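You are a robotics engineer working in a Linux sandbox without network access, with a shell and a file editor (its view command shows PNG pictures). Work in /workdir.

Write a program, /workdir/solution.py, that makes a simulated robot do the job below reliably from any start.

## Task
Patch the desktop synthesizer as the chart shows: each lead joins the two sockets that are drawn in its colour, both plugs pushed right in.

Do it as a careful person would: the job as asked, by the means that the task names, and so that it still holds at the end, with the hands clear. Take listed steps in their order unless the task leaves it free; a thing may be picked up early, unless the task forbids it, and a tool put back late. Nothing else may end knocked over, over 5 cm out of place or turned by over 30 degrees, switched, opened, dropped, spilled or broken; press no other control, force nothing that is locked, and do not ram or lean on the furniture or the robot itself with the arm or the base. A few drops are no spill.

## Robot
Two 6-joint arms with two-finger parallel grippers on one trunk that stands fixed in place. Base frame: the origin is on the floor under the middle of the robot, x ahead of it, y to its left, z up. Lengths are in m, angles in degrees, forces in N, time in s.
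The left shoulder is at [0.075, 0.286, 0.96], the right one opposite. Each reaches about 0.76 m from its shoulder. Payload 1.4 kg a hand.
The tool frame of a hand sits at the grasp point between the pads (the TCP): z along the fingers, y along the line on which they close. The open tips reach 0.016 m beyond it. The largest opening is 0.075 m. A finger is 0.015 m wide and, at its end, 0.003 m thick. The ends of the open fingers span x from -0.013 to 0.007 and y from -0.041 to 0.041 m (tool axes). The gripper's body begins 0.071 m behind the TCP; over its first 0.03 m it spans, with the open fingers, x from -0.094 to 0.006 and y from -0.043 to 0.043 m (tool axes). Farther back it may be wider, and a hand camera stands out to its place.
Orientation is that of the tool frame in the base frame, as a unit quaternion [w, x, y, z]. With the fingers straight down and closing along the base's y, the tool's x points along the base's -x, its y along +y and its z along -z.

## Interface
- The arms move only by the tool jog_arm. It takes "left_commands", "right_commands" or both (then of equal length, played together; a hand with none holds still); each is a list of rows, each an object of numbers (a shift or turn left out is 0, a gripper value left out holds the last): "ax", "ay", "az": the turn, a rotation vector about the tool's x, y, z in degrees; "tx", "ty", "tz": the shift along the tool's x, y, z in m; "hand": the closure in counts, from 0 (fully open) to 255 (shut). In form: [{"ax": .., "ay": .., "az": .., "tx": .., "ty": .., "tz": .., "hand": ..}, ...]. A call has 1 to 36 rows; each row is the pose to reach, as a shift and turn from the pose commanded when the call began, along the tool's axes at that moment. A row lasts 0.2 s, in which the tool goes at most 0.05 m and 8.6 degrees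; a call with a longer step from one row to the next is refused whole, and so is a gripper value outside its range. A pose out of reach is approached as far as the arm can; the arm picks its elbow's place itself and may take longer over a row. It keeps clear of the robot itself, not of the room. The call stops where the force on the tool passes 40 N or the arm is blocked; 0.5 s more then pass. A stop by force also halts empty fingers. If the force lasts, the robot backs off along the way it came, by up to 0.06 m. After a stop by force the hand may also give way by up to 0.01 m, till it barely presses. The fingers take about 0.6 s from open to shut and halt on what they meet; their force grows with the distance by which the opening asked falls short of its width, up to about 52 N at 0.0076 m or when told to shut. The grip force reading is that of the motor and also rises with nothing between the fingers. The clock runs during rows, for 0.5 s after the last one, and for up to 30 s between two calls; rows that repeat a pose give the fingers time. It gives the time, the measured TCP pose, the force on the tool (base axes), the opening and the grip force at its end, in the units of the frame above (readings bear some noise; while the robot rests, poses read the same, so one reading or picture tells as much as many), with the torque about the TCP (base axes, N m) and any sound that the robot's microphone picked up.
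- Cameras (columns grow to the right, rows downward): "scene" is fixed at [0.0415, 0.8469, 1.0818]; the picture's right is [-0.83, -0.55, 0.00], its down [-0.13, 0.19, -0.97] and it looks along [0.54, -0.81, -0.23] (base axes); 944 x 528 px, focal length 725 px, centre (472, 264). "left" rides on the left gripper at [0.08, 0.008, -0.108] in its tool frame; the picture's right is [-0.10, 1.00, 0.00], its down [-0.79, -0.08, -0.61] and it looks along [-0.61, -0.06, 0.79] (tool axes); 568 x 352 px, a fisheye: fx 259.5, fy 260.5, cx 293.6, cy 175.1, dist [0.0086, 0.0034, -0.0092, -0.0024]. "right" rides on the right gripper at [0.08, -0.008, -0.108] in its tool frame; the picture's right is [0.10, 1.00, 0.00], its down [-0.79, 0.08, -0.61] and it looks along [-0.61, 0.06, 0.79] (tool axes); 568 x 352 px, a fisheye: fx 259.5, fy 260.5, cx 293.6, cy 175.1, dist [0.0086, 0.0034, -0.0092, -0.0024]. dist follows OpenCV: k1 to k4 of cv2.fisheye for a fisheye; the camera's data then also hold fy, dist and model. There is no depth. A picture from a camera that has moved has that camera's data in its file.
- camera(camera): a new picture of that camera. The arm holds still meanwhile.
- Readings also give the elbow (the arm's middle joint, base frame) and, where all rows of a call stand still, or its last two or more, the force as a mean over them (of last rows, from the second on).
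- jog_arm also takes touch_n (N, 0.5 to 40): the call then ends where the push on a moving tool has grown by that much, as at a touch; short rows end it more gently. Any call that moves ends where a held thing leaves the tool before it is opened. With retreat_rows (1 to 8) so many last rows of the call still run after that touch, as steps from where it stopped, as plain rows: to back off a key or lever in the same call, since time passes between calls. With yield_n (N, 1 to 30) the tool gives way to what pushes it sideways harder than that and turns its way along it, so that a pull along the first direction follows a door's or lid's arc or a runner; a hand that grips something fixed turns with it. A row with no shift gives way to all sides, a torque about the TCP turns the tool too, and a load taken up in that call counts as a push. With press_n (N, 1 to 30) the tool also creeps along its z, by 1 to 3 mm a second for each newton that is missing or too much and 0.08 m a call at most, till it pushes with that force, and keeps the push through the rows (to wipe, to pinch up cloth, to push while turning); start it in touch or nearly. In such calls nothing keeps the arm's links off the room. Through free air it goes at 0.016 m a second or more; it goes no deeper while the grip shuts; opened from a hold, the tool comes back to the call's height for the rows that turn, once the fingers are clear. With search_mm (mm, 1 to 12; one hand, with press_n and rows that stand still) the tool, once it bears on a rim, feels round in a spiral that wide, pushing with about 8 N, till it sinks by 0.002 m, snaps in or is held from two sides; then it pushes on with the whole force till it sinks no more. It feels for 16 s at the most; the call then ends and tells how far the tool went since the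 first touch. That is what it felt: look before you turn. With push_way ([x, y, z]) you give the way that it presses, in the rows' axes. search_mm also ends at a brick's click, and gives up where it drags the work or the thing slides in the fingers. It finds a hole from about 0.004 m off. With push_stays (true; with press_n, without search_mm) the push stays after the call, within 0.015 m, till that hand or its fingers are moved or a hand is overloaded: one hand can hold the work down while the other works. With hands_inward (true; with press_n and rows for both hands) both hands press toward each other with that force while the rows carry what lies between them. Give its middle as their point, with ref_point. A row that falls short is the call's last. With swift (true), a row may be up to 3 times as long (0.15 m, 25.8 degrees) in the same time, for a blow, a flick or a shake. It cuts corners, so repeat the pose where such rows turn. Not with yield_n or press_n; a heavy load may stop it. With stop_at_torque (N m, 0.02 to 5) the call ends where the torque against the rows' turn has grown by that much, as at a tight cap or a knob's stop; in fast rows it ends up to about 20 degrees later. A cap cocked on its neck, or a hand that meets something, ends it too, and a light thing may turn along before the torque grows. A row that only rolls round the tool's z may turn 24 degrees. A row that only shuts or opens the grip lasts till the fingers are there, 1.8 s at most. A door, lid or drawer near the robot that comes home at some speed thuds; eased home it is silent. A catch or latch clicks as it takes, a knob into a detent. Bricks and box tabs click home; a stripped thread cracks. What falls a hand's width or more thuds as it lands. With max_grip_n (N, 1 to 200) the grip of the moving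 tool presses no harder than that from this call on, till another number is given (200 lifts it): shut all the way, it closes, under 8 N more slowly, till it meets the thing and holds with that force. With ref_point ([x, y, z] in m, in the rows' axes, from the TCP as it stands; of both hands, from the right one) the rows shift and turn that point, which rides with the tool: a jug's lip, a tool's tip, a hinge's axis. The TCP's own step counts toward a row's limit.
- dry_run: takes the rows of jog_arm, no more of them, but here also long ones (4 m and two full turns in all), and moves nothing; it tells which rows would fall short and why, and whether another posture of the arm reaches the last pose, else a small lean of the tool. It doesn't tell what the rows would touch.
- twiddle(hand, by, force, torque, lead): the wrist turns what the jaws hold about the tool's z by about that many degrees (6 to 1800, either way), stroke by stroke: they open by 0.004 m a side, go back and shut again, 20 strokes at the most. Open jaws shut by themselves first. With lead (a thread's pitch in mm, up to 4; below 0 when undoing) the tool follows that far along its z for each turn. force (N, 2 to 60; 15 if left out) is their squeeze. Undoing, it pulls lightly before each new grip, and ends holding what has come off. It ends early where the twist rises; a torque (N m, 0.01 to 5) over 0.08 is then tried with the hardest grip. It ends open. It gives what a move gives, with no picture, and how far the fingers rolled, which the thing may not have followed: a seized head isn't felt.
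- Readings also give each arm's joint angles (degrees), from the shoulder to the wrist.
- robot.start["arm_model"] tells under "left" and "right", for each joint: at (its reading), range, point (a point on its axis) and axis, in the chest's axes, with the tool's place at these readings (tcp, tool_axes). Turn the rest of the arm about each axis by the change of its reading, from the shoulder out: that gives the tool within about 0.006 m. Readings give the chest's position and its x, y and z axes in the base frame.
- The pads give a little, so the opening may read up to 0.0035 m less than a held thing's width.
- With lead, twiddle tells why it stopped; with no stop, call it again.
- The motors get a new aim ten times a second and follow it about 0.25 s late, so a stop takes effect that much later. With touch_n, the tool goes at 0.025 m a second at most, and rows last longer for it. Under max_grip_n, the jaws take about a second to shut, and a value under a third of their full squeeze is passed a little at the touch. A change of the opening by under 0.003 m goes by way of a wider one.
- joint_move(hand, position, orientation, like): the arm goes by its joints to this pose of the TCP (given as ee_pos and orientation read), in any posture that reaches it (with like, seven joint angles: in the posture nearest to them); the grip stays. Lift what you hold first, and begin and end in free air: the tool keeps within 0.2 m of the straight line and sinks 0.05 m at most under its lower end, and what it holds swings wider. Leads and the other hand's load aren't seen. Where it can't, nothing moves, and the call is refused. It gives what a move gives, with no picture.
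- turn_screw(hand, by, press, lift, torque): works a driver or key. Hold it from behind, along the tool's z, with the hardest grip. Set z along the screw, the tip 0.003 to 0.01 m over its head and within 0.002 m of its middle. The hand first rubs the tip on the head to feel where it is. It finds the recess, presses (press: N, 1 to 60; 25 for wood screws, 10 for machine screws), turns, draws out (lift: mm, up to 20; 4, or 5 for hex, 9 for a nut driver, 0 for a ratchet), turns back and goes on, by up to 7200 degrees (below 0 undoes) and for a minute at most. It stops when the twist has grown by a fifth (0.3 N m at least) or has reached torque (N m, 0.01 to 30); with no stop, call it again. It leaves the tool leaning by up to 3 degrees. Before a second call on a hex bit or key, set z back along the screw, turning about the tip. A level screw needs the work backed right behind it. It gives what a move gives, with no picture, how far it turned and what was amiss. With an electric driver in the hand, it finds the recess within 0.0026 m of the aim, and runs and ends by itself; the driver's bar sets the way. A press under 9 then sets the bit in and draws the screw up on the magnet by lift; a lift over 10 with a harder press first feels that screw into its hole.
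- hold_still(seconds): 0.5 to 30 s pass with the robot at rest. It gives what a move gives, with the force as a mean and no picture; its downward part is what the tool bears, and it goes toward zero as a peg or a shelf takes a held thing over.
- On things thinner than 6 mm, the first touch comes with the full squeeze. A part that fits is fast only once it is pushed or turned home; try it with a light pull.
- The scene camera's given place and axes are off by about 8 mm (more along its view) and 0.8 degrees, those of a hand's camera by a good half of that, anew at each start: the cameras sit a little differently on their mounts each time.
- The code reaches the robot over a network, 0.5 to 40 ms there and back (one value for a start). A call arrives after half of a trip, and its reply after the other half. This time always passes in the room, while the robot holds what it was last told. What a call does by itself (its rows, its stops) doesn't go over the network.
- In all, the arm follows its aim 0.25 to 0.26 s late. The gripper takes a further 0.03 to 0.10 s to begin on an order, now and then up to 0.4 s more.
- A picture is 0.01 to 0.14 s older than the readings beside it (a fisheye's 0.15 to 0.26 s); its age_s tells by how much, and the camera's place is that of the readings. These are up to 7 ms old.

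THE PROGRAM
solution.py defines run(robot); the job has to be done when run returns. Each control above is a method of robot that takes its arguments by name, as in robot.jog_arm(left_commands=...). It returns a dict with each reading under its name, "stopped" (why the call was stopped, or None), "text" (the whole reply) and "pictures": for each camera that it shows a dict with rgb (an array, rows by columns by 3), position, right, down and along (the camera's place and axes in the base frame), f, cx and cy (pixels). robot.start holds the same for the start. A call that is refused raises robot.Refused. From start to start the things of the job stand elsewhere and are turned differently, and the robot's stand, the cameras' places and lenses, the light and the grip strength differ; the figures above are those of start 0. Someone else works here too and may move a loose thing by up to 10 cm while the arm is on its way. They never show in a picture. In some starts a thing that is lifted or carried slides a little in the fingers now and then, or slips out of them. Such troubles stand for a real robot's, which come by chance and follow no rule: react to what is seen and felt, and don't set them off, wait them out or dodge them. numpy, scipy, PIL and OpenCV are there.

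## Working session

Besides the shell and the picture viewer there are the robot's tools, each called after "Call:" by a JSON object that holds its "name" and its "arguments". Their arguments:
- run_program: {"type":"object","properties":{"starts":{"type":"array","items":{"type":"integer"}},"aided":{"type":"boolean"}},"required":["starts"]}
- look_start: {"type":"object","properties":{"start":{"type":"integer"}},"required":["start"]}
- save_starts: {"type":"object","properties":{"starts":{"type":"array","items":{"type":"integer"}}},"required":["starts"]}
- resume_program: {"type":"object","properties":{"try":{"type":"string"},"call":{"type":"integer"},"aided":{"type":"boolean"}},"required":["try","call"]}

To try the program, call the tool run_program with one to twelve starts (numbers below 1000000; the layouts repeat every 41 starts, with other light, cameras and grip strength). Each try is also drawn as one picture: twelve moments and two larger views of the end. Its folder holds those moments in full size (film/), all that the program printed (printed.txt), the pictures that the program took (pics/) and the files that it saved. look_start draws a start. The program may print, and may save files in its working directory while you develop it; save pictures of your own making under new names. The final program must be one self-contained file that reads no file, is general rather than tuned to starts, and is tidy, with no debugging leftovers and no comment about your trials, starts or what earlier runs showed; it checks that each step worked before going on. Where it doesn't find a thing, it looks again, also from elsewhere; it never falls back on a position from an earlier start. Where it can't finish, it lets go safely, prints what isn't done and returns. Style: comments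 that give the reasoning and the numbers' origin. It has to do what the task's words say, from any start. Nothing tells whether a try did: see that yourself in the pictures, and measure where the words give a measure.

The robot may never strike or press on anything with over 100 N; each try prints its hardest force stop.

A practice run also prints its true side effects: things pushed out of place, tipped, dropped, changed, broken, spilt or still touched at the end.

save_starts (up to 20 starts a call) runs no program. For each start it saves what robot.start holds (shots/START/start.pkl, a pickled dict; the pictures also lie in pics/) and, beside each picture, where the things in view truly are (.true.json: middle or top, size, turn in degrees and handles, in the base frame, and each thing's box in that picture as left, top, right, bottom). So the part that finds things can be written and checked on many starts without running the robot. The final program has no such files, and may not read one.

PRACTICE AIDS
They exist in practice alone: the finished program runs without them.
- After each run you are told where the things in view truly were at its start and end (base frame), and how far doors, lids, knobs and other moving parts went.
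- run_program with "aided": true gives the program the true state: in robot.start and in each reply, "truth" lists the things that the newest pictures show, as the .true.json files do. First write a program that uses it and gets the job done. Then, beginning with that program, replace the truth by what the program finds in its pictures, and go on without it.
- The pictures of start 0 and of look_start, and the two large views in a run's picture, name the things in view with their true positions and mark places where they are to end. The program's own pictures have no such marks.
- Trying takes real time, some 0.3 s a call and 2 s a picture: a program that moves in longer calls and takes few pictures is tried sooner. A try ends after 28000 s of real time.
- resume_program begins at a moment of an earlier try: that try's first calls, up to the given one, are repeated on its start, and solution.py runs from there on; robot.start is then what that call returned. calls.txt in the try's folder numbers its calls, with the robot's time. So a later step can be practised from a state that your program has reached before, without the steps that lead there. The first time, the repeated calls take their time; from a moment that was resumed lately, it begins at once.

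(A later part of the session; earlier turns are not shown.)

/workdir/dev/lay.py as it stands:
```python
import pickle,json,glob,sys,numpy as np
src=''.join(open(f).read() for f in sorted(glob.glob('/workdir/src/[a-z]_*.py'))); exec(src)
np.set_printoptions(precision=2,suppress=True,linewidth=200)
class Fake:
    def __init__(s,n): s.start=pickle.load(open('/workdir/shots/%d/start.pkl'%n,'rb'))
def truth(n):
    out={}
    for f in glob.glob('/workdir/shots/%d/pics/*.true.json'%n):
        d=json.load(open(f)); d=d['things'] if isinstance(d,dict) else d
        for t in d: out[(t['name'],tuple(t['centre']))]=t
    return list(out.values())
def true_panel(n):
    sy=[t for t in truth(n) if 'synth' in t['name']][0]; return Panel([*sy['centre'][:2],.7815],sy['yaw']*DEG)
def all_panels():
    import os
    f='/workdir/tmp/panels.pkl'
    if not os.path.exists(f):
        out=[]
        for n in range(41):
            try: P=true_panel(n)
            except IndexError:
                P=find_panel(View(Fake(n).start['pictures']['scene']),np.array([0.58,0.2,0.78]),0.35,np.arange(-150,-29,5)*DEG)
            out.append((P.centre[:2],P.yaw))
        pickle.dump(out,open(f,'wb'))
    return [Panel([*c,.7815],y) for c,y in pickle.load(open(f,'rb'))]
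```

```bash
cd /workdir && sed -n 1,305p src/d_sight.py; sed -n 346,410p src/d_sight.py
```

```text
# ---------------------------------------------------------------- colours, the chart, plugs

# Hues of the five plastics once the grey table is taken as white. They scatter by about 4
# degrees; wood and the orange things on the table lie near 22, between red and yellow.
HUES = {"red": 2, "yellow": 48, "green": 129, "blue": 224, "purple": 265}


def table_white(views, panel):
    """The camera's colour for grey: that of the table just before and beside the case."""
    grid = panel.world(ground_grid(-UP * CASE_HEIGHT, 0.24, 0.005)).reshape(-1, 3)
    grid = grid[(np.abs(panel.gap(grid) - 0.04) < 0.02) & (panel.local(grid)[:, 1] < 0)]
    seen = np.vstack([sample(v.rgb.astype(np.float32), v.pixel(grid), 0) for v in views])
    seen = seen[seen.sum(1) > 0.6 * np.percentile(seen.sum(1), 90)]
    return np.median(seen, 0)


def balanced(view, blur=0.6):
    """The picture, smoothed, with the table as white."""
    return cv2.GaussianBlur(view.rgb.astype(np.float32), (0, 0), blur) / view.white.astype(np.float32)


def chroma(rgb, colour):
    """Colourfulness as a complex number; this plastic's hue lies along the real axis."""
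    r, g, b = np.moveaxis(rgb, -1, 0)
    return ((r - (g + b) / 2) + 0.866j * (g - b)) / (rgb.max(-1) + 0.1) * np.exp(-1j * HUES[colour] * DEG)


def coverage(view, colour):
    """For each pixel, how surely (0 to 1) it shows this plastic. The plastics' saturation is
    0.35 to 0.65, that of the cream panel under 0.15."""
    c = chroma(balanced(view), colour)
    near_hue = np.clip((17 * DEG + 0.015 / (np.abs(c) + 0.01) - np.abs(np.angle(c))) / (8 * DEG), 0, 1)
    return (np.clip((c.real - 0.12) / 0.24, 0, 1) * near_hue).astype(np.float32)


def thick_places(cover, least):
    """Coloured spots at least `least` px in radius that stand free: (places, radii), widest first."""
    depth = cv2.distanceTransform((cover > 0.45).astype(np.uint8), cv2.DIST_L2, 5)
    depth = cv2.GaussianBlur(depth, (0, 0), 0.8)
    rows, columns = np.nonzero((depth >= least) & (depth >= cv2.dilate(depth, np.ones((9, 9)))))
    places, radii = np.stack([columns, rows], 1).astype(float), depth[rows, columns]
    free = [np.mean(around(cover, at, 2 * r + 3)) < 0.4 for at, r in zip(places, radii)]
    order = [i for i in np.argsort(-radii) if free[i]][:60]
    return places[order], radii[order]


def around(image, at, radius):
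    angles = np.arange(24) * np.pi / 12
    return sample(image, at + radius * np.stack([np.cos(angles), np.sin(angles)], 1), 0)


def chart_link(view, colour, near):
    """A colour's two discs on the chart: one on the dark stripe, one lower down on the light
    paper, and a line between them, within 0.35 m of `near`. Returns their pixels, or None."""
    tint = chroma(balanced(view), colour).real.astype(np.float32)
    places, radii = thick_places(coverage(view, colour), 1.8)
    close = np.linalg.norm(np.cross(view.ray(places), near - view.C), axis=1) < 0.35
    places, radii = places[close], radii[close]
    rings = [np.median(around(view.grey, at, 2 * r + 3)) for at, r in zip(places, radii)]
    ground = np.array(rings) / view.white.mean()      # the paper is about as light as the table
    rise = view.ray(places)[:, 2]
    best = (0, None)
    for i, j in itertools.permutations(range(len(places)), 2):
        size, length = min(radii[i], radii[j]), np.linalg.norm(places[i] - places[j])
        if (ground[j] > max(0.7, 1.5 * ground[i]) and rise[i] > rise[j] and 4 < length / size < 35
                and max(radii[i], radii[j]) < 1.7 * size):
            way = np.linspace(places[i], places[j], 30)
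            across = unit(places[j] - places[i])[::-1] * [1, -1]
            line = np.max([sample(tint, way + k * across, 0) for k in (-1, 0, 1)], 0)
            aside = np.max([sample(tint, way + k * (size + 4) * across, 0) for k in (-1, 1)], 0)
            stands_out = np.mean(line - aside > 0.06)
            if stands_out > 0.7 and size * stands_out > best[0]:
                best = (size * stands_out, places[[i, j]])
    return best[1]


def read_chart(view, panel):
    """Which sockets each colour joins: {colour: (output, input)}, or None if not legible.

    The discs lie on the chart's grid of two rows by eight. Every way of numbering them is
    tried; the right one fits a square-angled grid whose dark stripe ends beside the outer
    columns."""
    links = [chart_link(view, colour, panel.world([0, 0.25, 0.08])) for colour in HUES]
    if any(link is None for link in links):
        return None
    pixels = np.array(links).transpose(1, 0, 2)
    rays = view.ray(pixels)
    ahead = unit(rays.sum((0, 1)))
    right = unit(np.cross(ahead, UP))
    axes = np.array([right, np.cross(ahead, right), ahead])
    seen = rays @ axes.T
    seen = seen[..., :2] / seen[..., 2:]
    rank = np.argsort(np.argsort(seen[..., 0]))
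    # The stripe ends 0.62 columns beyond the outer sockets: points on both sides of both ends.
    ends = np.array([[[(3.5 + s * (4.12 + d), row, 1) for row in np.linspace(-0.3, 0.3, 7)]
                      for d in (-0.17, 0.13)] for s in (-1, 1)])
    best = (0.3, None)
    for outputs, inputs in itertools.product(itertools.combinations(range(8), 5), repeat=2):
        columns = np.array([np.array(outputs)[rank[0]], np.array(inputs)[rank[1]]])
        grid = np.stack([columns, np.repeat([[0], [1]], 5, 1), np.ones((2, 5))], -1).reshape(-1, 3)
        H = cv2.findHomography(grid[:, :2], seen.reshape(-1, 2))[0]
        if H is None:
            continue
        H = axes.T @ H
        miss = np.abs(view.pixel(view.C + grid @ H.T) - pixels.reshape(-1, 2)).max()
        if miss < 3 and abs(unit(H[:, 0]) @ unit(H[:, 1])) < 0.3:
            tone = np.median(sample(view.log, view.pixel(view.C + ends @ H.T)), -1)
            step = np.nansum(tone[:, 1] - tone[:, 0])
            if step > best[0]:
                best = (step, columns)
    if best[1] is None:
        return None
    return {colour: (int(back), 8 + int(front)) for colour, (back, front) in zip(HUES, best[1].T)}


# A plug along its axis, from the middle of its 52 mm: the pin's tip, and the front and rear of
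# the 11 mm body. Behind that, a taper of 10 mm leads to the cable.
TIP, FRONT, REAR, RADIUS = 0.026, 0.012, -0.016, 0.0055
PIN = TIP - FRONT


def plug_pattern():
    """Test points just inside and outside a plug's outline: (along the axis, across it, toward
    the front rim's far side; in m) and their weights, + where it is coloured, - where not."""
    rows = []
    for s in (-1, 1):
        for along in range(-14, 11, 4):
            rows += [(along, 4.2 * s, 0, 1), (along, 6.9 * s, 0, -1)]
        rows += [(10.5, 3 * s, 4.4, 3), (13.5, 3 * s, 4.4, -3), (18, 3 * s, 4.4, -1.5), (23, 2 * s, 0, -1),
                 (5, 1.5 * s, 0, 1), (-8, 1.5 * s, 0, 1), (-20, 2.6 * s, 0, 1), (-21, 5.6 * s, 0, -1),
                 (-26, 4.4 * s, 0, -1), (-27, 0.3 * s, 0, 1.5), (-32, 4.8 * s, 0, -1)]
    rows = np.array(rows, float)
    return rows[:, :3] * 1e-3, rows[:, 3] / rows[rows[:, 3] > 0, 3].sum()


PLUG_POINTS, PLUG_WEIGHTS = plug_pattern()


def fine_outline():
    """Pairs of test points astride those parts of a plug's outline that tell its length, and that
    also show between the fingers; their weights, and which of them belong to the pin."""
    rows = []
    for s in (-1, 1):
        rows += [(11.9, s * 5.3 * np.sin(a), 5.3 * np.cos(a), 0.8, 0, 1.5) for a in (0.2, 0.5, 0.8)]
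        rows += [(-16 - d, s * (4.2 - 0.19 * d), 0, 0, s * 0.55, 1) for d in (2, 4, 6, 7.5, 8.5)]
        rows += [(-15.7, s * 4.9, -1.5, -1, 0, 1), (-25.3, s * 2.3, -0.8, -1.2, 0, 3)]
        rows += [(-28, s * 1.6, 0, 0, s * 0.55, 1)]
        rows += [(d, s * 1.75, 0, 0, s * 0.7, 0.6) for d in (19, 22)] + [(26.4, s * 0.5, 0, 1, 0, 1.5)]
    rows = np.array(rows, float)
    points, step = rows[:, :3] * 1e-3, np.c_[rows[:, 3:5], 0 * rows[:, 0]] * 1e-3
    return np.vstack([points - step, points + step]), rows[:, 5] / rows[:, 5].sum(), rows[:, 0] > 12


OUTLINE, OUTLINE_WEIGHTS, ON_PIN = fine_outline()


def outline_points(view, pattern, centres, axes):
    """Where a pattern's test points lie for plugs at these poses."""
    sight = unit(centres - view.C)
    across = unit(np.cross(axes, sight))
    rim = np.cross(across, axes) * -np.sign((axes * sight).sum(-1, keepdims=True))
    return centres[:, None] + pattern @ np.stack([axes, across, rim], 1)


def plug_match(view, cover, centres, axes):
    """How well plugs at these poses fit the coloured area: 1 for a perfect fit."""
    return sample(cover, view.pixel(outline_points(view, PLUG_POINTS, centres, axes)), 0) @ PLUG_WEIGHTS


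def darkness_image(views):
    """Every plastic is dark in at least one of red, green and blue. Of several views from the
    same hand, the brightest shows what it holds against the clearest ground."""
    image = np.max([(v.rgb / v.white).min(-1) for v in views], 0)
    return cv2.GaussianBlur(image.astype(np.float32), (0, 0), 0.5)


def outline_match(view, image, centres, axes):
    """The mean step in brightness across the outline; the shiny pin's may go either way."""
    inner, outer = np.split(sample(image, view.pixel(outline_points(view, OUTLINE, centres, axes)), 0), 2, axis=1)
    return np.where(ON_PIN, np.abs(outer - inner), outer - inner) @ OUTLINE_WEIGHTS


def climb(score, x, steps, rounds=7):
    """Pattern search for the maximum of a function that scores many rows of parameters at once."""
    offsets = np.array(list(itertools.product((-1, 0, 1), repeat=len(x))))
    for _ in range(rounds):
        for _ in range(4):
            values = score(x + offsets * steps)
            x = x + offsets[values.argmax()] * steps
            if values.max() <= values[len(values) // 2]:
                break
        steps = np.multiply(steps, 0.6)
    return x, float(values.max())


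class Plug:
    """A plug that lies somewhere: its middle, the way its pin points, and how well it matched."""

    def __init__(self, centre, axis, score):
        self.centre, self.axis, self.score = centre, axis, score


def fit_plug(view, cover, image, uv, level, known):
    """The plug that best fits the coloured spot at uv, and lies with its axis near this level."""
    at, sight = view.on_level(uv, level), view.ray(uv) / -view.ray(uv)[2]

    def poses(x):
        # The cable may hold a plug's rear up; the plug then rests on its pin's tip.
        ahead, dip = x[:, 2], np.abs(x[:, 3])
        axes = np.stack([np.cos(ahead) * np.cos(dip), np.sin(ahead) * np.cos(dip), -np.sin(dip)], 1)
        rise = np.maximum(FRONT * np.sin(dip), TIP * np.sin(dip) - 0.004)
        return at + x[:, :2] @ np.eye(3)[:2] - rise[:, None] * sight, axes

    def coarse(x):
        return plug_match(view, cover, *poses(x)) - 0.15 * np.abs(x[:, 3])

    def fine(x):
        return outline_match(view, image, *poses(x)) + 0.5 * plug_match(view, cover, *poses(x))

    tries = np.array([(*(heading(a)[:2] * s), a, 0) for a in np.arange(36) * 10 * DEG
                      for s in np.arange(-0.01, 0.0161, 0.002)])
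    values, fits = coarse(tries), []
    # Where its rear is in shadow or hidden, it fits nearly as well turned about. Then the way
    # counts that a clear view has shown before.
    for way in (1, -1):
        first = np.where(way * np.cos(tries[:, 2] - tries[values.argmax(), 2]) > 0, values, -1).argmax()
        x, value = climb(coarse, tries[first], [0.001, 0.001, 4 * DEG, 8 * DEG])
        rank = value
        if value > 0.5 and np.linalg.norm(at - view.C) < 0.22:      # so near, the outline's length tells the dip
            slid = np.array([(*(x[:2] + heading(x[2])[:2] * s), x[2], dip)
                             for s in np.arange(-0.006, 0.0061, 0.0005) for dip in np.arange(0, 46, 3) * DEG])
            x, rank = climb(fine, slid[fine(slid).argmax()], [0.0004, 0.0004, 2 * DEG, 2 * DEG], 4)
        centres, axes = poses(x[None])
        if any(p.score > 0.8 and np.linalg.norm(p.centre - at) < 0.03 and p.axis @ axes[0] > 0.6 for p in known):
            rank += 0.2
        fits.append((rank * (value > 0.5), Plug(centres[0], axes[0], value)))
    return max(fits, key=lambda fit: fit[0])[1]


def on_open_table(view, panel, points):
    """Against the panel and behind it, loops of cable and the chart's marks would mislead."""
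    x, y, _ = np.moveaxis(panel.local(points), -1, 0)
    return ~panel.hides(points, view.C) & ((abs(x) > CASE[0]) | (y < -CASE[1]))


def find_plugs(view, panel, colour, standing, known):
    """The plugs of a colour that lie on the table, best first. `standing` names sockets in which
    a plug of this colour stands, and `known` are the plugs as last seen."""
    level = panel.table + RADIUS
    # A gleam may take the colour from one facet of the body, which is 4 mm wide.
    facet = 2 * round(0.002 * view.f[0] / np.linalg.norm(view.on_level(view.c, level) - view.C)) + 1
    disc = cv2.getStructuringElement(cv2.MORPH_ELLIPSE, (facet, facet))
    cover = cv2.morphologyEx(coverage(view, colour), cv2.MORPH_CLOSE, disc)
    image = 0.4 * np.log(darkness_image([view]) + 0.08)      # so that edges in shadow count as much
    for k in standing:
        foot, top = view.pixel(panel.world(SOCKETS[k] + [0 * UP, UP * 0.04]))
        width = 0.02 * view.f[0] / np.linalg.norm(panel.world(SOCKETS[k]) - view.C)
        cv2.line(cover, tuple(foot.astype(int)), tuple(top.astype(int)), 0, int(width) + 1)
    found = []
    for uv, radius in zip(*thick_places(cover, 1.6)):
        at = view.on_level(uv, level)
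        distance = np.linalg.norm(at - view.C)
        if not on_open_table(view, panel, at):
            continue
        fitted = any(np.linalg.norm(at - plug.centre) < 0.022 and plug.score > 0.85 for plug in found)
        if not fitted and distance < 0.6 and 0.0028 < radius * distance / view.f[0] < 0.008:
            found.append(fit_plug(view, cover, image, uv, level, known))
    found.sort(key=lambda plug: -plug.score)
    return [plug for i, plug in enumerate(found) if plug.score > 0.53
            and all(np.linalg.norm(flat(plug.centre - better.centre)) > 0.022 for better in found[:i])]


def find_cable(view, panel, colour, standing, known):
    """Straight stretches of a lead's cable, 2 cm from other leads and 4 cm from the case; each is
    given as the plug that the same grip would take. Those near a plug come first, or near the case,
    which may hide one."""
    def seen(hue):
        rows, columns = np.nonzero(coverage(view, hue) > 0.5)
        points = view.on_level(np.c_[columns, rows], panel.table + 0.002)
        return points[(np.linalg.norm(points - view.C, axis=1) < 0.45) & on_open_table(view, panel, points)]

    points, others = seen(colour), np.vstack([seen(hue) for hue in HUES if hue != colour])
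    plugs, found = find_plugs(view, panel, colour, standing, []), []
    for at in np.unique(np.round(points / 0.006), axis=0) * 0.006:
        near = points[np.linalg.norm(flat(points - at), axis=1) < 0.018]
        middle = near.mean(0)
        (_, across, along), axes = np.linalg.eigh((near - middle).T @ (near - middle) / len(near))
        room = np.linalg.norm(others - middle, axis=1).min(initial=panel.gap(middle) / 2)
        if along > 0.008 ** 2 and across < 0.003 ** 2 and room > 0.02:
            before = min(known, key=lambda stretch: np.linalg.norm(stretch.centre - middle), default=None)
            axis = axes[:, 2] * np.sign(axes[:, 2] @ (before.axis if before else -middle))
            end = min([np.linalg.norm(plug.centre - middle) for plug in plugs] + [panel.gap(middle) + 0.03])
            found.append(Plug(np.r_[(middle + 0.01 * axis)[:2], panel.table + RADIUS], axis, -end))
    return sorted(found, key=lambda stretch: -stretch.score)


def stands_in(view, panel, k, colour):
    """Whether the view shows a plug of this colour upright in socket k, be it only half in. A
    cable that crosses an empty socket fits up to 0.2."""
    places = ground_grid(SOCKETS[k] + UP * FRONT, 0.002, 0.001).reshape(-1, 3)
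    centres = panel.world(np.vstack([places + UP * raised for raised in (0, 0.004, 0.008)]))
    return plug_match(view, coverage(view, colour), centres, 0 * centres - UP).max() > 0.3


def find_held_plug(views, guess, spread):
    """The plug between the fingers, and how well it matches. In their shadow its colour is lost,
    so its outline is used. The camera looks along the gap between the pads: the distance shows
    only in the plug's width and the angle in its length, hence the pull toward the guess."""
    image, (p, R) = darkness_image(views), views[-1].hand
    sight = unit(guess[:3] - (views[-1].C - p) @ R)
    axes = np.array([np.cross([0, 1, 0], sight), [0, 1, 0], sight])

    def pose(x):
        return guess + np.c_[x[:, :3] @ axes, x[:, 3:]]

    def match(held):
        return outline_match(views[-1], image, p + held[:, :3] @ R.T, held_axis(held) @ R.T)

    def score(x):
        return match(pose(x)) - 0.004 * (((pose(x) - guess) / spread) ** 2).sum(1)

    tries = np.array(list(itertools.product(np.arange(-15, 16) * 0.0007, np.arange(-2, 3) * 0.0005,
                                            np.arange(-2, 3) * 0.005, np.arange(-20, 21, 4) * DEG,
                                            np.arange(-1, 2) * 2.5 * DEG)))
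    starts = tries[np.argsort(-score(tries))[:200:25]]
    x, _ = max((climb(score, x, [0.0004, 0.0003, 0.002, 2 * DEG, 1 * DEG], 4) for x in starts), key=lambda r: r[1])
    return pose(x[None])[0], float(match(pose(x[None]))[0])


class TableMap:
    """What the hand cameras last saw on the table's level: bare table, a lead, or something else."""
    CELL, BARE, OTHER = 0.005, len(HUES), len(HUES) + 1

    def __init__(self, panel):
        self.points = ground_grid(np.array([0.45, 0.15, panel.table]), 0.6, self.CELL)
        self.label = np.full(self.points.shape[:2], self.OTHER)

    def update(self, view, panel):
        uv, steep = view.pixel(self.points), unit(view.C - self.points)[..., 2] > 0.45
        seen = view.shows(self.points) & steep & ~panel.hides(self.points, view.C, 0.008)
        rgb = sample(balanced(view, 1.5), uv, 0)
        # The floor is brown, and darker than the table even where that lies in the arm's shadow.
        bare = (rgb.mean(-1) > 0.45) & (np.ptp(rgb, axis=-1) < 0.17 * rgb.max(-1))
        label = np.where(bare, self.BARE, self.OTHER)
        for i, colour in enumerate(HUES):
            lead = cv2.dilate((coverage(view, colour) > 0.4).astype(np.float32), np.ones((7, 7)))
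            label[sample(lead, uv, 0) > 0] = i
        self.label[seen] = label[seen]

    def room(self, panel, colour=None):
        """A function: how far points lie from the table's edge, the case, the chart and other
        things. With a colour, also from the leads of all other colours."""
        # Leads and specks of shadow are narrow; the floor, which may look yellow, is not.
        free = cv2.morphologyEx((self.label == self.BARE).astype(np.uint8), cv2.MORPH_CLOSE, np.ones((7, 7))) > 0
        if colour:
            free &= (self.label >= self.BARE) | (self.label == list(HUES).index(colour))
        local = panel.local(self.points)
        chart = (local[..., 1] > CASE[1]) & (np.abs(local[..., 0]) < 0.26)
        free &= (panel.gap(self.points) > 0) & ~chart
        distance = cv2.distanceTransform(free.astype(np.uint8), cv2.DIST_L2, 5) * self.CELL
        return lambda points: sample(distance, (points - self.points[0, 0])[..., :2] / self.CELL, 0)
```

Call:
{"name": "run_program", "arguments": {"starts": [124,126,127,129,130,133,134,135,137,138,145,148]}}

```text
start 124: the program ran to its end; ended at 1150 s after 840 calls; force stops 1, the hardest at 40 N; side effects: none; picture: runs/067_start124/film.png
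truly, at the start (base frame, m): red patch lead middle [0.394, -0.141, 0.743]; red patch plug middle [0.216, -0.143, 0.745], turned -85.0 degrees; red patch plug middle [0.572, -0.139, 0.745], turned 95.0 degrees; blue patch lead middle [0.395, -0.185, 0.743]; blue patch plug middle [0.217, -0.185, 0.745], turned -85.0 degrees; blue patch plug middle [0.573, -0.185, 0.745], turned 94.0 degrees; green patch lead middle [0.395, -0.21, 0.743]; green patch plug middle [0.217, -0.21, 0.745], turned -84.0 degrees; green patch plug middle [0.573, -0.21, 0.745], turned 94.0 degrees; yellow patch lead middle [0.395, -0.235, 0.743]; yellow patch plug middle [0.217, -0.235, 0.745], turned -84.0 degrees; yellow patch plug middle [0.573, -0.235, 0.745], turned 95.0 degrees; purple patch lead middle [0.395, -0.26, 0.743]; purple patch plug middle [0.217, -0.26, 0.745], turned -84.0 degrees; purple patch plug middle [0.573, -0.26, 0.745], turned 95.0 degrees; desktop synthesizer middle [0.396, 0.298, 0.767], turned -68.0 degrees
truly, at the end (base frame, m): red patch lead middle [0.352, 0.354, 0.811]; red patch plug middle [0.368, 0.387, 0.794], turned 23.0 degrees; red patch plug middle [0.331, 0.331, 0.796], turned -162.0 degrees; blue patch lead middle [0.449, 0.205, 0.819]; blue patch plug middle [0.438, 0.215, 0.794], turned -67.0 degrees; blue patch plug middle [0.372, 0.228, 0.794], turned 130.0 degrees; green patch lead middle [0.409, 0.281, 0.827]; green patch plug middle [0.344, 0.297, 0.794], turned 149.0 degrees; green patch plug middle [0.41, 0.284, 0.794], turned -22.0 degrees; yellow patch lead middle [0.441, 0.211, 0.823]; yellow patch plug middle [0.386, 0.194, 0.794], turned -67.0 degrees; yellow patch plug middle [0.424, 0.249, 0.794], turned -159.0 degrees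; purple patch lead middle [0.348, 0.46, 0.834]; purple patch plug middle [0.303, 0.4, 0.794], turned -24.0 degrees; purple patch plug middle [0.355, 0.421, 0.794], turned 106.0 degrees; desktop synthesizer middle [0.396, 0.298, 0.767], turned -68.0 degrees
Done: all five leads are patched as the chart shows.

start 126: the program ran to its end; ended at 1142 s after 835 calls; force stops 0; side effects: none; picture: runs/067_start126/film.png
truly, at the start (base frame, m): red patch lead middle [0.414, -0.12, 0.743]; red patch plug middle [0.239, -0.153, 0.745], turned -75.0 degrees; red patch plug middle [0.588, -0.087, 0.745], turned 105.0 degrees; blue patch lead middle [0.445, -0.185, 0.743]; blue patch plug middle [0.267, -0.185, 0.745], turned -85.0 degrees; blue patch plug middle [0.623, -0.185, 0.745], turned 94.0 degrees; green patch lead middle [0.445, -0.21, 0.743]; green patch plug middle [0.267, -0.21, 0.745], turned -84.0 degrees; green patch plug middle [0.623, -0.21, 0.745], turned 94.0 degrees; yellow patch lead middle [0.445, -0.235, 0.743]; yellow patch plug middle [0.267, -0.235, 0.745], turned -84.0 degrees; yellow patch plug middle [0.623, -0.235, 0.745], turned 95.0 degrees; purple patch lead middle [0.458, -0.269, 0.743]; purple patch plug middle [0.28, -0.269, 0.745], turned -85.0 degrees; purple patch plug middle [0.636, -0.269, 0.745], turned 94.0 degrees; desktop synthesizer middle [0.479, 0.301, 0.767], turned -76.0 degrees
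truly, at the end (base frame, m): red patch lead middle [0.458, 0.349, 0.812]; red patch plug middle [0.465, 0.393, 0.794], turned 18.0 degrees; red patch plug middle [0.419, 0.344, 0.794], turned 150.0 degrees; blue patch lead middle [0.513, 0.208, 0.816]; blue patch plug middle [0.508, 0.214, 0.794], turned 14.0 degrees; blue patch plug middle [0.445, 0.236, 0.794], turned 101.0 degrees; green patch lead middle [0.495, 0.28, 0.831]; green patch plug middle [0.491, 0.285, 0.794], turned 15.0 degrees; green patch plug middle [0.427, 0.308, 0.794], turned 100.0 degrees; yellow patch lead middle [0.515, 0.25, 0.842]; yellow patch plug middle [0.454, 0.2, 0.794], turned 57.0 degrees; yellow patch plug middle [0.5, 0.249, 0.794], turned 57.0 degrees; purple patch lead middle [0.471, 0.451, 0.832]; purple patch plug middle [0.456, 0.429, 0.794], turned 15.0 degrees; purple patch plug middle [0.401, 0.416, 0.794], turned -33.0 degrees; desktop synthesizer middle [0.479, 0.301, 0.767], turned -76.0 degrees
Done: all five leads are patched as the chart shows.

start 127: the program ran to its end; ended at 1196 s after 828 calls; force stops 0; side effects: none; picture: runs/067_start127/film.png
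truly, at the start (base frame, m): red patch lead middle [0.564, -0.066, 0.743]; red patch plug middle [0.387, -0.076, 0.745], turned -82.0 degrees; red patch plug middle [0.742, -0.055, 0.745], turned 98.0 degrees; blue patch lead middle [0.595, -0.186, 0.743]; blue patch plug middle [0.417, -0.185, 0.745], turned -85.0 degrees; blue patch plug middle [0.773, -0.185, 0.745], turned 94.0 degrees; green patch lead middle [0.586, -0.114, 0.743]; green patch plug middle [0.409, -0.137, 0.745], turned -78.0 degrees; green patch plug middle [0.762, -0.091, 0.745], turned 101.0 degrees; yellow patch lead middle [0.586, -0.227, 0.743]; yellow patch plug middle [0.408, -0.23, 0.745], turned -85.0 degrees; yellow patch plug middle [0.764, -0.225, 0.745], turned 95.0 degrees; purple patch lead middle [0.595, -0.263, 0.743]; purple patch plug middle [0.417, -0.26, 0.745], turned -86.0 degrees; purple patch plug middle [0.773, -0.267, 0.745], turned 93.0 degrees; desktop synthesizer middle [0.558, 0.303, 0.767], turned -101.0 degrees
truly, at the end (base frame, m): red patch lead middle [0.551, 0.365, 0.81]; red patch plug middle [0.582, 0.393, 0.794], turned -96.0 degrees; red patch plug middle [0.52, 0.367, 0.794], turned 169.0 degrees; blue patch lead middle [0.541, 0.189, 0.82]; blue patch plug middle [0.548, 0.211, 0.794], turned -55.0 degrees; blue patch plug middle [0.5, 0.258, 0.794], turned 31.0 degrees; green patch lead middle [0.569, 0.283, 0.85]; green patch plug middle [0.562, 0.284, 0.794], turned -56.0 degrees; green patch plug middle [0.514, 0.33, 0.794], turned 73.0 degrees; yellow patch lead middle [0.55, 0.268, 0.849]; yellow patch plug middle [0.493, 0.221, 0.794], turned -100.0 degrees; yellow patch plug middle [0.555, 0.247, 0.794], turned 123.0 degrees; purple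 patch lead middle [0.577, 0.43, 0.827]; purple patch plug middle [0.589, 0.429, 0.794], turned -100.0 degrees; purple patch plug middle [0.534, 0.44, 0.794], turned 177.0 degrees; desktop synthesizer middle [0.557, 0.303, 0.767], turned -101.0 degrees
Done: all five leads are patched as the chart shows.

start 129: the program ran to its end; ended at 1169 s after 867 calls; force stops 0; side effects: none; picture: runs/067_start129/film.png
truly, at the start (base frame, m): red patch lead middle [0.414, 0.017, 0.743]; red patch plug middle [0.237, -0.007, 0.745], turned -78.0 degrees; red patch plug middle [0.59, 0.041, 0.745], turned 102.0 degrees; blue patch lead middle [0.445, -0.085, 0.743]; blue patch plug middle [0.267, -0.085, 0.745], turned -85.0 degrees; blue patch plug middle [0.623, -0.085, 0.745], turned 94.0 degrees; green patch lead middle [0.445, -0.11, 0.743]; green patch plug middle [0.267, -0.11, 0.745], turned -84.0 degrees; green patch plug middle [0.623, -0.11, 0.745], turned 94.0 degrees; yellow patch lead middle [0.445, -0.135, 0.743]; yellow patch plug middle [0.267, -0.135, 0.745], turned -84.0 degrees; yellow patch plug middle [0.623, -0.135, 0.745], turned 95.0 degrees; purple patch lead middle [0.428, -0.163, 0.743]; purple patch plug middle [0.25, -0.164, 0.745], turned -85.0 degrees; purple patch plug middle [0.606, -0.163, 0.745], turned 95.0 degrees; desktop synthesizer middle [0.423, 0.37, 0.767], turned -81.0 degrees
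truly, at the end (base frame, m): red patch lead middle [0.428, 0.478, 0.823]; red patch plug middle [0.416, 0.463, 0.794], turned 28.0 degrees; red patch plug middle [0.367, 0.417, 0.794], turned -33.0 degrees; blue patch lead middle [0.464, 0.295, 0.818]; blue patch plug middle [0.446, 0.28, 0.794], turned 10.0 degrees; blue patch plug middle [0.385, 0.308, 0.794], turned 91.0 degrees; green patch lead middle [0.384, 0.37, 0.808]; green patch plug middle [0.434, 0.353, 0.794], turned 9.0 degrees; green patch plug middle [0.373, 0.381, 0.794], turned -87.0 degrees; yellow patch lead middle [0.431, 0.343, 0.834]; yellow patch plug middle [0.391, 0.271, 0.794], turned -40.0 degrees; yellow patch plug middle [0.44, 0.317, 0.794], turned 101.0 degrees; purple patch lead middle [0.436, 0.502, 0.833]; purple patch plug middle [0.411, 0.499, 0.794], turned -15.0 degrees; purple patch plug middle [0.355, 0.49, 0.794], turned -72.0 degrees; desktop synthesizer middle [0.423, 0.37, 0.767], turned -81.0 degrees
Done: all five leads are patched as the chart shows.

start 130: the program ran to its end; ended at 1143 s after 816 calls; force stops 0; side effects: none; picture: runs/067_start130/film.png
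truly, at the start (base frame, m): red patch lead middle [0.521, -0.132, 0.743]; red patch plug middle [0.343, -0.128, 0.745], turned -86.0 degrees; red patch plug middle [0.699, -0.135, 0.745], turned 93.0 degrees; blue patch lead middle [0.545, -0.185, 0.743]; blue patch plug middle [0.367, -0.185, 0.745], turned -85.0 degrees; blue patch plug middle [0.723, -0.185, 0.745], turned 94.0 degrees; green patch lead middle [0.545, -0.21, 0.743]; green patch plug middle [0.367, -0.21, 0.745], turned -84.0 degrees; green patch plug middle [0.723, -0.21, 0.745], turned 94.0 degrees; yellow patch lead middle [0.545, -0.235, 0.743]; yellow patch plug middle [0.367, -0.235, 0.745], turned -84.0 degrees; yellow patch plug middle [0.723, -0.235, 0.745], turned 95.0 degrees; purple patch lead middle [0.545, -0.26, 0.743]; purple patch plug middle [0.367, -0.26, 0.745], turned -84.0 degrees; purple patch plug middle [0.723, -0.26, 0.745], turned 95.0 degrees; desktop synthesizer middle [0.569, 0.305, 0.767], turned -72.0 degrees
truly, at the end (base frame, m): red patch lead middle [0.56, 0.353, 0.816]; red patch plug middle [0.548, 0.396, 0.794], turned 22.0 degrees; red patch plug middle [0.506, 0.343, 0.794], turned 110.0 degrees; blue patch lead middle [0.598, 0.215, 0.829]; blue patch plug middle [0.604, 0.22, 0.794], turned -72.0 degrees; blue patch plug middle [0.539, 0.238, 0.794], turned 105.0 degrees; green patch lead middle [0.587, 0.279, 0.827]; green patch plug middle [0.582, 0.29, 0.794], turned -68.0 degrees; green patch plug middle [0.517, 0.308, 0.794], turned 101.0 degrees; yellow patch lead middle [0.609, 0.261, 0.84]; yellow patch plug middle [0.551, 0.203, 0.794], turned -69.0 degrees; yellow patch plug middle [0.593, 0.255, 0.794], turned 106.0 degrees; purple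 patch lead middle [0.559, 0.436, 0.819]; purple patch plug middle [0.537, 0.431, 0.794], turned -74.0 degrees; purple patch plug middle [0.483, 0.414, 0.794], turned -17.0 degrees; desktop synthesizer middle [0.568, 0.305, 0.767], turned -72.0 degrees
Done: all five leads are patched as the chart shows.

start 133: the program ran to its end; ended at 998 s after 772 calls; force stops 1, the hardest at 40 N; side effects: none; picture: runs/067_start133/film.png
truly, at the start (base frame, m): red patch lead middle [0.416, 0.007, 0.744]; red patch plug middle [0.244, -0.031, 0.745], turned -84.0 degrees; red patch plug middle [0.589, 0.049, 0.745], turned 104.0 degrees; blue patch lead middle [0.438, -0.058, 0.743]; blue patch plug middle [0.261, -0.076, 0.745], turned -80.0 degrees; blue patch plug middle [0.615, -0.04, 0.745], turned 100.0 degrees; green patch lead middle [0.421, 0.021, 0.743]; green patch plug middle [0.245, 0.028, 0.745], turned -80.0 degrees; green patch plug middle [0.598, 0.007, 0.745], turned 95.0 degrees; yellow patch lead middle [0.433, -0.118, 0.743]; yellow patch plug middle [0.255, -0.107, 0.745], turned -89.0 degrees; yellow patch plug middle [0.611, -0.129, 0.745], turned 91.0 degrees; purple patch lead middle [0.415, -0.164, 0.743]; purple patch plug middle [0.237, -0.167, 0.745], turned -85.0 degrees; purple patch plug middle [0.593, -0.162, 0.745], turned 95.0 degrees; desktop synthesizer middle [0.442, 0.421, 0.767], turned -85.0 degrees
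truly, at the end (base frame, m): red patch lead middle [0.452, 0.515, 0.816]; red patch plug middle [0.442, 0.514, 0.794], turned 6.0 degrees; red patch plug middle [0.389, 0.472, 0.794], turned -122.0 degrees; blue patch lead middle [0.478, 0.344, 0.814]; blue patch plug middle [0.459, 0.33, 0.794], turned 6.0 degrees; blue patch plug middle [0.4, 0.362, 0.794], turned 47.0 degrees; green patch lead middle [0.457, 0.394, 0.84]; green patch plug middle [0.452, 0.404, 0.794], turned 4.0 degrees; green patch plug middle [0.393, 0.435, 0.794], turned 70.0 degrees; yellow patch lead middle [0.479, 0.357, 0.832]; yellow patch plug middle [0.403, 0.325, 0.794], turned 44.0 degrees; yellow patch plug middle [0.455, 0.367, 0.794], turned 94.0 degrees; purple patch lead middle [0.402, 0.516, 0.819]; purple patch plug middle [0.438, 0.551, 0.794], turned -90.0 degrees; purple patch plug middle [0.382, 0.546, 0.794], turned 99.0 degrees; desktop synthesizer middle [0.442, 0.421, 0.767], turned -85.0 degrees
Done: all five leads are patched as the chart shows.

start 134: the program ran to its end; ended at 1126 s after 811 calls; force stops 0; side effects: none; picture: runs/067_start134/film.png
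truly, at the start (base frame, m): red patch lead middle [0.546, -0.178, 0.743]; red patch plug middle [0.374, -0.134, 0.745], turned -94.0 degrees; red patch plug middle [0.718, -0.22, 0.745], turned 86.0 degrees; blue patch lead middle [0.53, -0.183, 0.744]; blue patch plug middle [0.353, -0.196, 0.745], turned -93.0 degrees; blue patch plug middle [0.706, -0.161, 0.745], turned 98.0 degrees; green patch lead middle [0.545, -0.31, 0.743]; green patch plug middle [0.367, -0.31, 0.745], turned -84.0 degrees; green patch plug middle [0.723, -0.31, 0.745], turned 94.0 degrees; yellow patch lead middle [0.545, -0.335, 0.743]; yellow patch plug middle [0.367, -0.335, 0.745], turned -84.0 degrees; yellow patch plug middle [0.723, -0.335, 0.745], turned 95.0 degrees; purple patch lead middle [0.545, -0.36, 0.743]; purple patch plug middle [0.367, -0.36, 0.745], turned -84.0 degrees; purple patch plug middle [0.723, -0.36, 0.745], turned 95.0 degrees; desktop synthesizer middle [0.554, 0.209, 0.767], turned -81.0 degrees
truly, at the end (base frame, m): red patch lead middle [0.56, 0.305, 0.815]; red patch plug middle [0.548, 0.302, 0.794], turned 7.0 degrees; red patch plug middle [0.497, 0.257, 0.794], turned -119.0 degrees; blue patch lead middle [0.584, 0.111, 0.818]; blue patch plug middle [0.574, 0.119, 0.794], turned 7.0 degrees; blue patch plug middle [0.513, 0.148, 0.794], turned 96.0 degrees; green patch lead middle [0.566, 0.192, 0.813]; green patch plug middle [0.564, 0.192, 0.794], turned 7.0 degrees; green patch plug middle [0.503, 0.221, 0.794], turned 154.0 degrees; yellow patch lead middle [0.587, 0.153, 0.84]; yellow patch plug middle [0.519, 0.111, 0.794], turned -75.0 degrees; yellow patch plug middle [0.569, 0.155, 0.794], turned 97.0 degrees; purple patch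 lead middle [0.565, 0.343, 0.818]; purple patch plug middle [0.543, 0.339, 0.794], turned 7.0 degrees; purple patch plug middle [0.487, 0.331, 0.794], turned -122.0 degrees; desktop synthesizer middle [0.553, 0.209, 0.767], turned -82.0 degrees
Done: all five leads are patched as the chart shows.

start 135: the program ran to its end; ended at 1097 s after 811 calls; force stops 0; side effects: none; picture: runs/067_start135/film.png
truly, at the start (base frame, m): red patch lead middle [0.436, -0.004, 0.743]; red patch plug middle [0.259, -0.024, 0.745], turned -79.0 degrees; red patch plug middle [0.613, 0.016, 0.745], turned 101.0 degrees; blue patch lead middle [0.445, -0.085, 0.743]; blue patch plug middle [0.267, -0.085, 0.745], turned -85.0 degrees; blue patch plug middle [0.623, -0.085, 0.745], turned 94.0 degrees; green patch lead middle [0.445, -0.11, 0.743]; green patch plug middle [0.267, -0.11, 0.745], turned -84.0 degrees; green patch plug middle [0.623, -0.11, 0.745], turned 94.0 degrees; yellow patch lead middle [0.445, -0.135, 0.743]; yellow patch plug middle [0.267, -0.135, 0.745], turned -84.0 degrees; yellow patch plug middle [0.623, -0.135, 0.745], turned 95.0 degrees; purple patch lead middle [0.445, -0.16, 0.743]; purple patch plug middle [0.267, -0.16, 0.745], turned -84.0 degrees; purple patch plug middle [0.623, -0.16, 0.745], turned 95.0 degrees; desktop synthesizer middle [0.455, 0.43, 0.767], turned -103.0 degrees
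truly, at the end (base frame, m): red patch lead middle [0.49, 0.513, 0.823]; red patch plug middle [0.484, 0.518, 0.794], turned -12.0 degrees; red patch plug middle [0.42, 0.494, 0.794], turned -141.0 degrees; blue patch lead middle [0.466, 0.341, 0.82]; blue patch plug middle [0.442, 0.338, 0.794], turned -14.0 degrees; blue patch plug middle [0.395, 0.386, 0.794], turned 7.0 degrees; green patch lead middle [0.423, 0.416, 0.811]; green patch plug middle [0.458, 0.41, 0.794], turned 27.0 degrees; green patch plug middle [0.412, 0.458, 0.794], turned -150.0 degrees; yellow patch lead middle [0.458, 0.338, 0.821]; yellow patch plug middle [0.387, 0.35, 0.794], turned -13.0 degrees; yellow patch plug middle [0.45, 0.373, 0.794], turned 30.0 degrees; purple patch lead middle [0.511, 0.543, 0.828]; purple patch plug middle [0.492, 0.554, 0.794], turned -80.0 degrees; purple patch plug middle [0.437, 0.567, 0.794], turned -95.0 degrees; desktop synthesizer middle [0.455, 0.43, 0.767], turned -103.0 degrees
Done: all five leads are patched as the chart shows.

start 137: the program ran to its end; ended at 1200 s after 856 calls; force stops 0; side effects: none; picture: runs/067_start137/film.png
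truly, at the start (base frame, m): red patch lead middle [0.523, -0.134, 0.743]; red patch plug middle [0.345, -0.129, 0.745], turned -87.0 degrees; red patch plug middle [0.7, -0.139, 0.745], turned 93.0 degrees; blue patch lead middle [0.545, -0.185, 0.743]; blue patch plug middle [0.367, -0.185, 0.745], turned -85.0 degrees; blue patch plug middle [0.723, -0.185, 0.745], turned 94.0 degrees; green patch lead middle [0.545, -0.21, 0.743]; green patch plug middle [0.367, -0.21, 0.745], turned -84.0 degrees; green patch plug middle [0.723, -0.21, 0.745], turned 94.0 degrees; yellow patch lead middle [0.545, -0.235, 0.743]; yellow patch plug middle [0.367, -0.235, 0.745], turned -84.0 degrees; yellow patch plug middle [0.723, -0.235, 0.745], turned 95.0 degrees; purple patch lead middle [0.54, -0.263, 0.743]; purple patch plug middle [0.362, -0.264, 0.745], turned -85.0 degrees; purple patch plug middle [0.718, -0.261, 0.745], turned 95.0 degrees; desktop synthesizer middle [0.565, 0.282, 0.767], turned -102.0 degrees
truly, at the end (base frame, m): red patch lead middle [0.603, 0.368, 0.828]; red patch plug middle [0.592, 0.371, 0.794], turned -14.0 degrees; red patch plug middle [0.53, 0.347, 0.794], turned -94.0 degrees; blue patch lead middle [0.552, 0.168, 0.824]; blue patch plug middle [0.554, 0.19, 0.794], turned -102.0 degrees; blue patch plug middle [0.507, 0.238, 0.794], turned 75.0 degrees; green patch lead middle [0.575, 0.257, 0.847]; green patch plug middle [0.569, 0.263, 0.794], turned -102.0 degrees; green patch plug middle [0.522, 0.31, 0.794], turned 117.0 degrees; yellow patch lead middle [0.569, 0.243, 0.836]; yellow patch plug middle [0.499, 0.202, 0.794], turned -100.0 degrees; yellow patch plug middle [0.562, 0.226, 0.794], turned 116.0 degrees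; purple patch lead middle [0.565, 0.396, 0.826]; purple patch plug middle [0.6, 0.408, 0.794], turned -109.0 degrees; purple patch plug middle [0.545, 0.419, 0.794], turned 79.0 degrees; desktop synthesizer middle [0.565, 0.282, 0.767], turned -102.0 degrees
Done: all five leads are patched as the chart shows.

start 138: the program ran to its end; ended at 1143 s after 827 calls; force stops 0; side effects: none; picture: runs/067_start138/film.png
truly, at the start (base frame, m): red patch lead middle [0.445, -0.094, 0.743]; red patch plug middle [0.271, -0.056, 0.745], turned -97.0 degrees; red patch plug middle [0.619, -0.131, 0.745], turned 82.0 degrees; blue patch lead middle [0.437, -0.179, 0.743]; blue patch plug middle [0.259, -0.173, 0.745], turned -87.0 degrees; blue patch plug middle [0.615, -0.184, 0.745], turned 92.0 degrees; green patch lead middle [0.445, -0.21, 0.743]; green patch plug middle [0.267, -0.21, 0.745], turned -84.0 degrees; green patch plug middle [0.623, -0.21, 0.745], turned 94.0 degrees; yellow patch lead middle [0.445, -0.235, 0.743]; yellow patch plug middle [0.267, -0.235, 0.745], turned -84.0 degrees; yellow patch plug middle [0.623, -0.235, 0.745], turned 95.0 degrees; purple patch lead middle [0.445, -0.26, 0.743]; purple patch plug middle [0.267, -0.26, 0.745], turned -84.0 degrees; purple patch plug middle [0.623, -0.26, 0.745], turned 95.0 degrees; desktop synthesizer middle [0.403, 0.292, 0.767], turned -103.0 degrees
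truly, at the end (base frame, m): red patch lead middle [0.45, 0.378, 0.822]; red patch plug middle [0.433, 0.38, 0.794], turned -12.0 degrees; red patch plug middle [0.369, 0.357, 0.794], turned -93.0 degrees; blue patch lead middle [0.412, 0.202, 0.824]; blue patch plug middle [0.39, 0.2, 0.794], turned -141.0 degrees; blue patch plug middle [0.344, 0.249, 0.794], turned 76.0 degrees; green patch lead middle [0.418, 0.258, 0.823]; green patch plug middle [0.407, 0.272, 0.794], turned -122.0 degrees; green patch plug middle [0.361, 0.321, 0.794], turned 70.0 degrees; yellow patch lead middle [0.412, 0.222, 0.831]; yellow patch plug middle [0.335, 0.213, 0.794], turned -52.0 degrees; yellow patch plug middle [0.398, 0.236, 0.794], turned 31.0 degrees; purple patch lead middle [0.464, 0.404, 0.833]; purple patch plug middle [0.441, 0.416, 0.794], turned -59.0 degrees; purple patch plug middle [0.387, 0.429, 0.794], turned -96.0 degrees; desktop synthesizer middle [0.403, 0.292, 0.767], turned -103.0 degrees
Done: all five leads are patched as the chart shows.

start 145: the program ran to its end; ended at 1124 s after 831 calls; force stops 0; side effects: none; picture: runs/067_start145/film.png
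truly, at the start (base frame, m): red patch lead middle [0.469, -0.009, 0.743]; red patch plug middle [0.292, 0.006, 0.745], turned -90.0 degrees; red patch plug middle [0.647, -0.023, 0.745], turned 90.0 degrees; blue patch lead middle [0.495, -0.085, 0.743]; blue patch plug middle [0.317, -0.085, 0.745], turned -85.0 degrees; blue patch plug middle [0.673, -0.085, 0.745], turned 94.0 degrees; green patch lead middle [0.495, -0.11, 0.743]; green patch plug middle [0.317, -0.11, 0.745], turned -84.0 degrees; green patch plug middle [0.673, -0.11, 0.745], turned 94.0 degrees; yellow patch lead middle [0.495, -0.135, 0.743]; yellow patch plug middle [0.317, -0.135, 0.745], turned -84.0 degrees; yellow patch plug middle [0.673, -0.135, 0.745], turned 95.0 degrees; purple patch lead middle [0.495, -0.16, 0.743]; purple patch plug middle [0.317, -0.16, 0.745], turned -84.0 degrees; purple patch plug middle [0.673, -0.16, 0.745], turned 95.0 degrees; desktop synthesizer middle [0.48, 0.411, 0.767], turned -90.0 degrees
truly, at the end (base frame, m): red patch lead middle [0.481, 0.46, 0.815]; red patch plug middle [0.488, 0.503, 0.794], turned 5.0 degrees; red patch plug middle [0.432, 0.467, 0.794], turned 91.0 degrees; blue patch lead middle [0.511, 0.33, 0.819]; blue patch plug middle [0.487, 0.319, 0.794], turned -1.0 degrees; blue patch plug middle [0.431, 0.356, 0.794], turned 41.0 degrees; green patch lead middle [0.459, 0.388, 0.812]; green patch plug middle [0.487, 0.392, 0.794], turned 1.0 degrees; green patch plug middle [0.432, 0.43, 0.794], turned 177.0 degrees; yellow patch lead middle [0.508, 0.323, 0.827]; yellow patch plug middle [0.431, 0.319, 0.794], turned -2.0 degrees; yellow patch plug middle [0.487, 0.355, 0.794], turned 88.0 degrees; purple patch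 lead middle [0.511, 0.55, 0.822]; purple patch plug middle [0.489, 0.54, 0.794], turned -2.0 degrees; purple patch plug middle [0.433, 0.541, 0.794], turned -84.0 degrees; desktop synthesizer middle [0.48, 0.411, 0.767], turned -90.0 degrees
Done: all five leads are patched as the chart shows.

start 148: the program ran to its end; ended at 1528 s after 1065 calls; force stops 0; side effects: none; picture: runs/067_start148/film.png
truly, at the start (base frame, m): red patch lead middle [0.56, 0.004, 0.743]; red patch plug middle [0.384, -0.023, 0.745], turned -76.0 degrees; red patch plug middle [0.736, 0.031, 0.745], turned 103.0 degrees; blue patch lead middle [0.59, -0.078, 0.743]; blue patch plug middle [0.412, -0.076, 0.745], turned -86.0 degrees; blue patch plug middle [0.768, -0.079, 0.745], turned 93.0 degrees; green patch lead middle [0.595, -0.16, 0.743]; green patch plug middle [0.417, -0.16, 0.745], turned -84.0 degrees; green patch plug middle [0.773, -0.16, 0.745], turned 94.0 degrees; yellow patch lead middle [0.595, -0.185, 0.743]; yellow patch plug middle [0.417, -0.185, 0.745], turned -84.0 degrees; yellow patch plug middle [0.773, -0.185, 0.745], turned 95.0 degrees; purple patch lead middle [0.595, -0.21, 0.743]; purple patch plug middle [0.417, -0.21, 0.745], turned -84.0 degrees; purple patch plug middle [0.773, -0.21, 0.745], turned 95.0 degrees; desktop synthesizer middle [0.558, 0.304, 0.767], turned -67.0 degrees
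truly, at the end (base frame, m): red patch lead middle [0.542, 0.35, 0.816]; red patch plug middle [0.529, 0.394, 0.794], turned 29.0 degrees; red patch plug middle [0.491, 0.338, 0.794], turned 113.0 degrees; blue patch lead middle [0.566, 0.221, 0.81]; blue patch plug middle [0.599, 0.222, 0.794], turned 61.0 degrees; blue patch plug middle [0.533, 0.236, 0.794], turned -159.0 degrees; green patch lead middle [0.577, 0.279, 0.82]; green patch plug middle [0.571, 0.291, 0.794], turned -66.0 degrees; green patch plug middle [0.505, 0.304, 0.794], turned 104.0 degrees; yellow patch lead middle [0.606, 0.258, 0.829]; yellow patch plug middle [0.547, 0.201, 0.794], turned -20.0 degrees; yellow patch plug middle [0.585, 0.256, 0.794], turned 111.0 degrees; purple patch lead middle [0.538, 0.424, 0.827]; purple patch plug middle [0.463, 0.407, 0.794], turned 77.0 degrees; purple patch plug middle [0.515, 0.428, 0.794], turned -114.0 degrees; desktop synthesizer middle [0.557, 0.305, 0.767], turned -68.0 degrees
Done: all five leads are patched as the chart shows.
```

```bash
cd /workdir && cat dev/zu.py dev/seq.py; for s in 124 133; do echo == $s; grep -vE "^[0-9]+ [0-9.]+ s (jog_arm|camera|dry_run|hold_still)$" runs/067_start$s/calls.txt | head; cat runs/067_start$s/printed.txt; ls runs/067_start$s/pics | wc -l; done; ls runs/067_start124/pics | tail -24; cat runs/067_start124/pics/$(ls runs/067_start124/pics | grep json | tail -1)
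```

```text
from lay import *
from u import loadpic, sheet
# zu.py RUN x y yaw socket colour scale pics...: unaided zoom; the view is registered on the true panel
d='/workdir/runs/'+sys.argv[1]; P=Panel([float(sys.argv[2]),float(sys.argv[3]),.7815],float(sys.argv[4])*DEG); k=int(sys.argv[5]); col=sys.argv[6]; z=float(sys.argv[7]); ims=[]
V=[]
for n in sys.argv[8:]:
    v=View(loadpic('%s/pics/%s_left.png'%(d,n))); s=find_panel(v,P.centre,.07,P.yaw+np.arange(-9,10,3)*DEG,np.arange(-.04,.041,.01))
    V.append((n,v,s))
for n,v,s in V:
    if s is None: print(n,'no panel'); s=P
    else:
        x,_,sh=track_panel(v,s,np.diag([2*DEG]*3+[.015]*3)**2,(9,4,2.5)); v.R,v.C=turn(x[:3])@v.R,v.C+x[3:]
    v.white=table_white([v],s); v.on_panel=True
    g=rim_gap(v,s,k,col); print(n,None if g is None else round(g*1e3,1),stands_in(v,s,k,col),"%.2f"%cable_share(v,s,k,col))
    c=v.pixel(s.world(SOCKETS[k]+UP*.008)); im=cv2.getRectSubPix(v.rgb[:,:,::-1].copy(),(80,80),tuple(map(float,c)))
    im=cv2.resize((255*(im/255.)**.6).astype(np.uint8),None,fx=z,fy=z,interpolation=cv2.INTER_CUBIC); cv2.putText(im,n,(4,16),0,.55,(0,255,255),1); ims.append(im)
sheet(ims,int(1300//(80*z)),'/workdir/tmp/a.png')
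from lay import *
from u import loadpic, sheet
import os
# seq.py RUN first last scale ncols [x0 y0 x1 y1]: the left pictures of a run
d='/workdir/runs/'+sys.argv[1]; a,b=int(sys.argv[2]),int(sys.argv[3]); z=float(sys.argv[4]); box=list(map(int,sys.argv[6:])) or [0,0,568,352]; ims=[]
for f in sorted(glob.glob(d+'/pics/*_left.png')):
    n=int(os.path.basename(f).split('_')[0])
    if a<=n<=b:
        im=cv2.imread(f)[box[1]:box[3],box[0]:box[2]]; im=cv2.resize((255*(im/255.)**.6).astype(np.uint8),None,fx=z,fy=z,interpolation=cv2.INTER_CUBIC if z>1 else cv2.INTER_AREA); cv2.putText(im,str(n),(4,16),0,.55,(0,255,255),1); ims.append(im)
sheet(ims,int(sys.argv[5]),'/workdir/tmp/a.png'); print(len(ims))
== 124
Done: all five leads are patched as the chart shows.
470
== 133
Done: all five leads are patched as the chart shows.
442
865_left.json
865_left.png
867_left.json
867_left.png
869_left.json
869_left.png
873_left.json
873_left.png
876_left.json
876_left.png
880_left.json
880_left.png
883_left.json
883_left.png
886_left.json
886_left.png
888_left.json
888_left.png
890_left.json
890_left.png
892_left.json
892_left.png
894_left.json
894_left.png
{"position": [0.2438, 0.1847, 0.9421], "right": [-0.0744, 0.997, 0.0202], "down": [0.4135, 0.0124, 0.9104], "along": [0.9075, 0.0761, -0.4131], "f": 259.5, "cx": 293.6, "cy": 175.1, "fy": 260.5, "dist": [0.0086, 0.0034, -0.0092, -0.0024], "model": "fisheye", "age_s": 0.204}
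```

```bash
cd /workdir/dev && python3 zu.py 067_start124 .396 .298 -68 10 red 3 886 888 890 892 894 2>&1 | tail; cp ../tmp/a.png ../tmp/b.png; python3 seq.py 067_start124 110 230 0.42 5
```

```text
886 1.1 True 0.58
888 None True 0.76
890 0.8 True 0.73
892 None False 0.00
894 0.9 True 0.73
26
```

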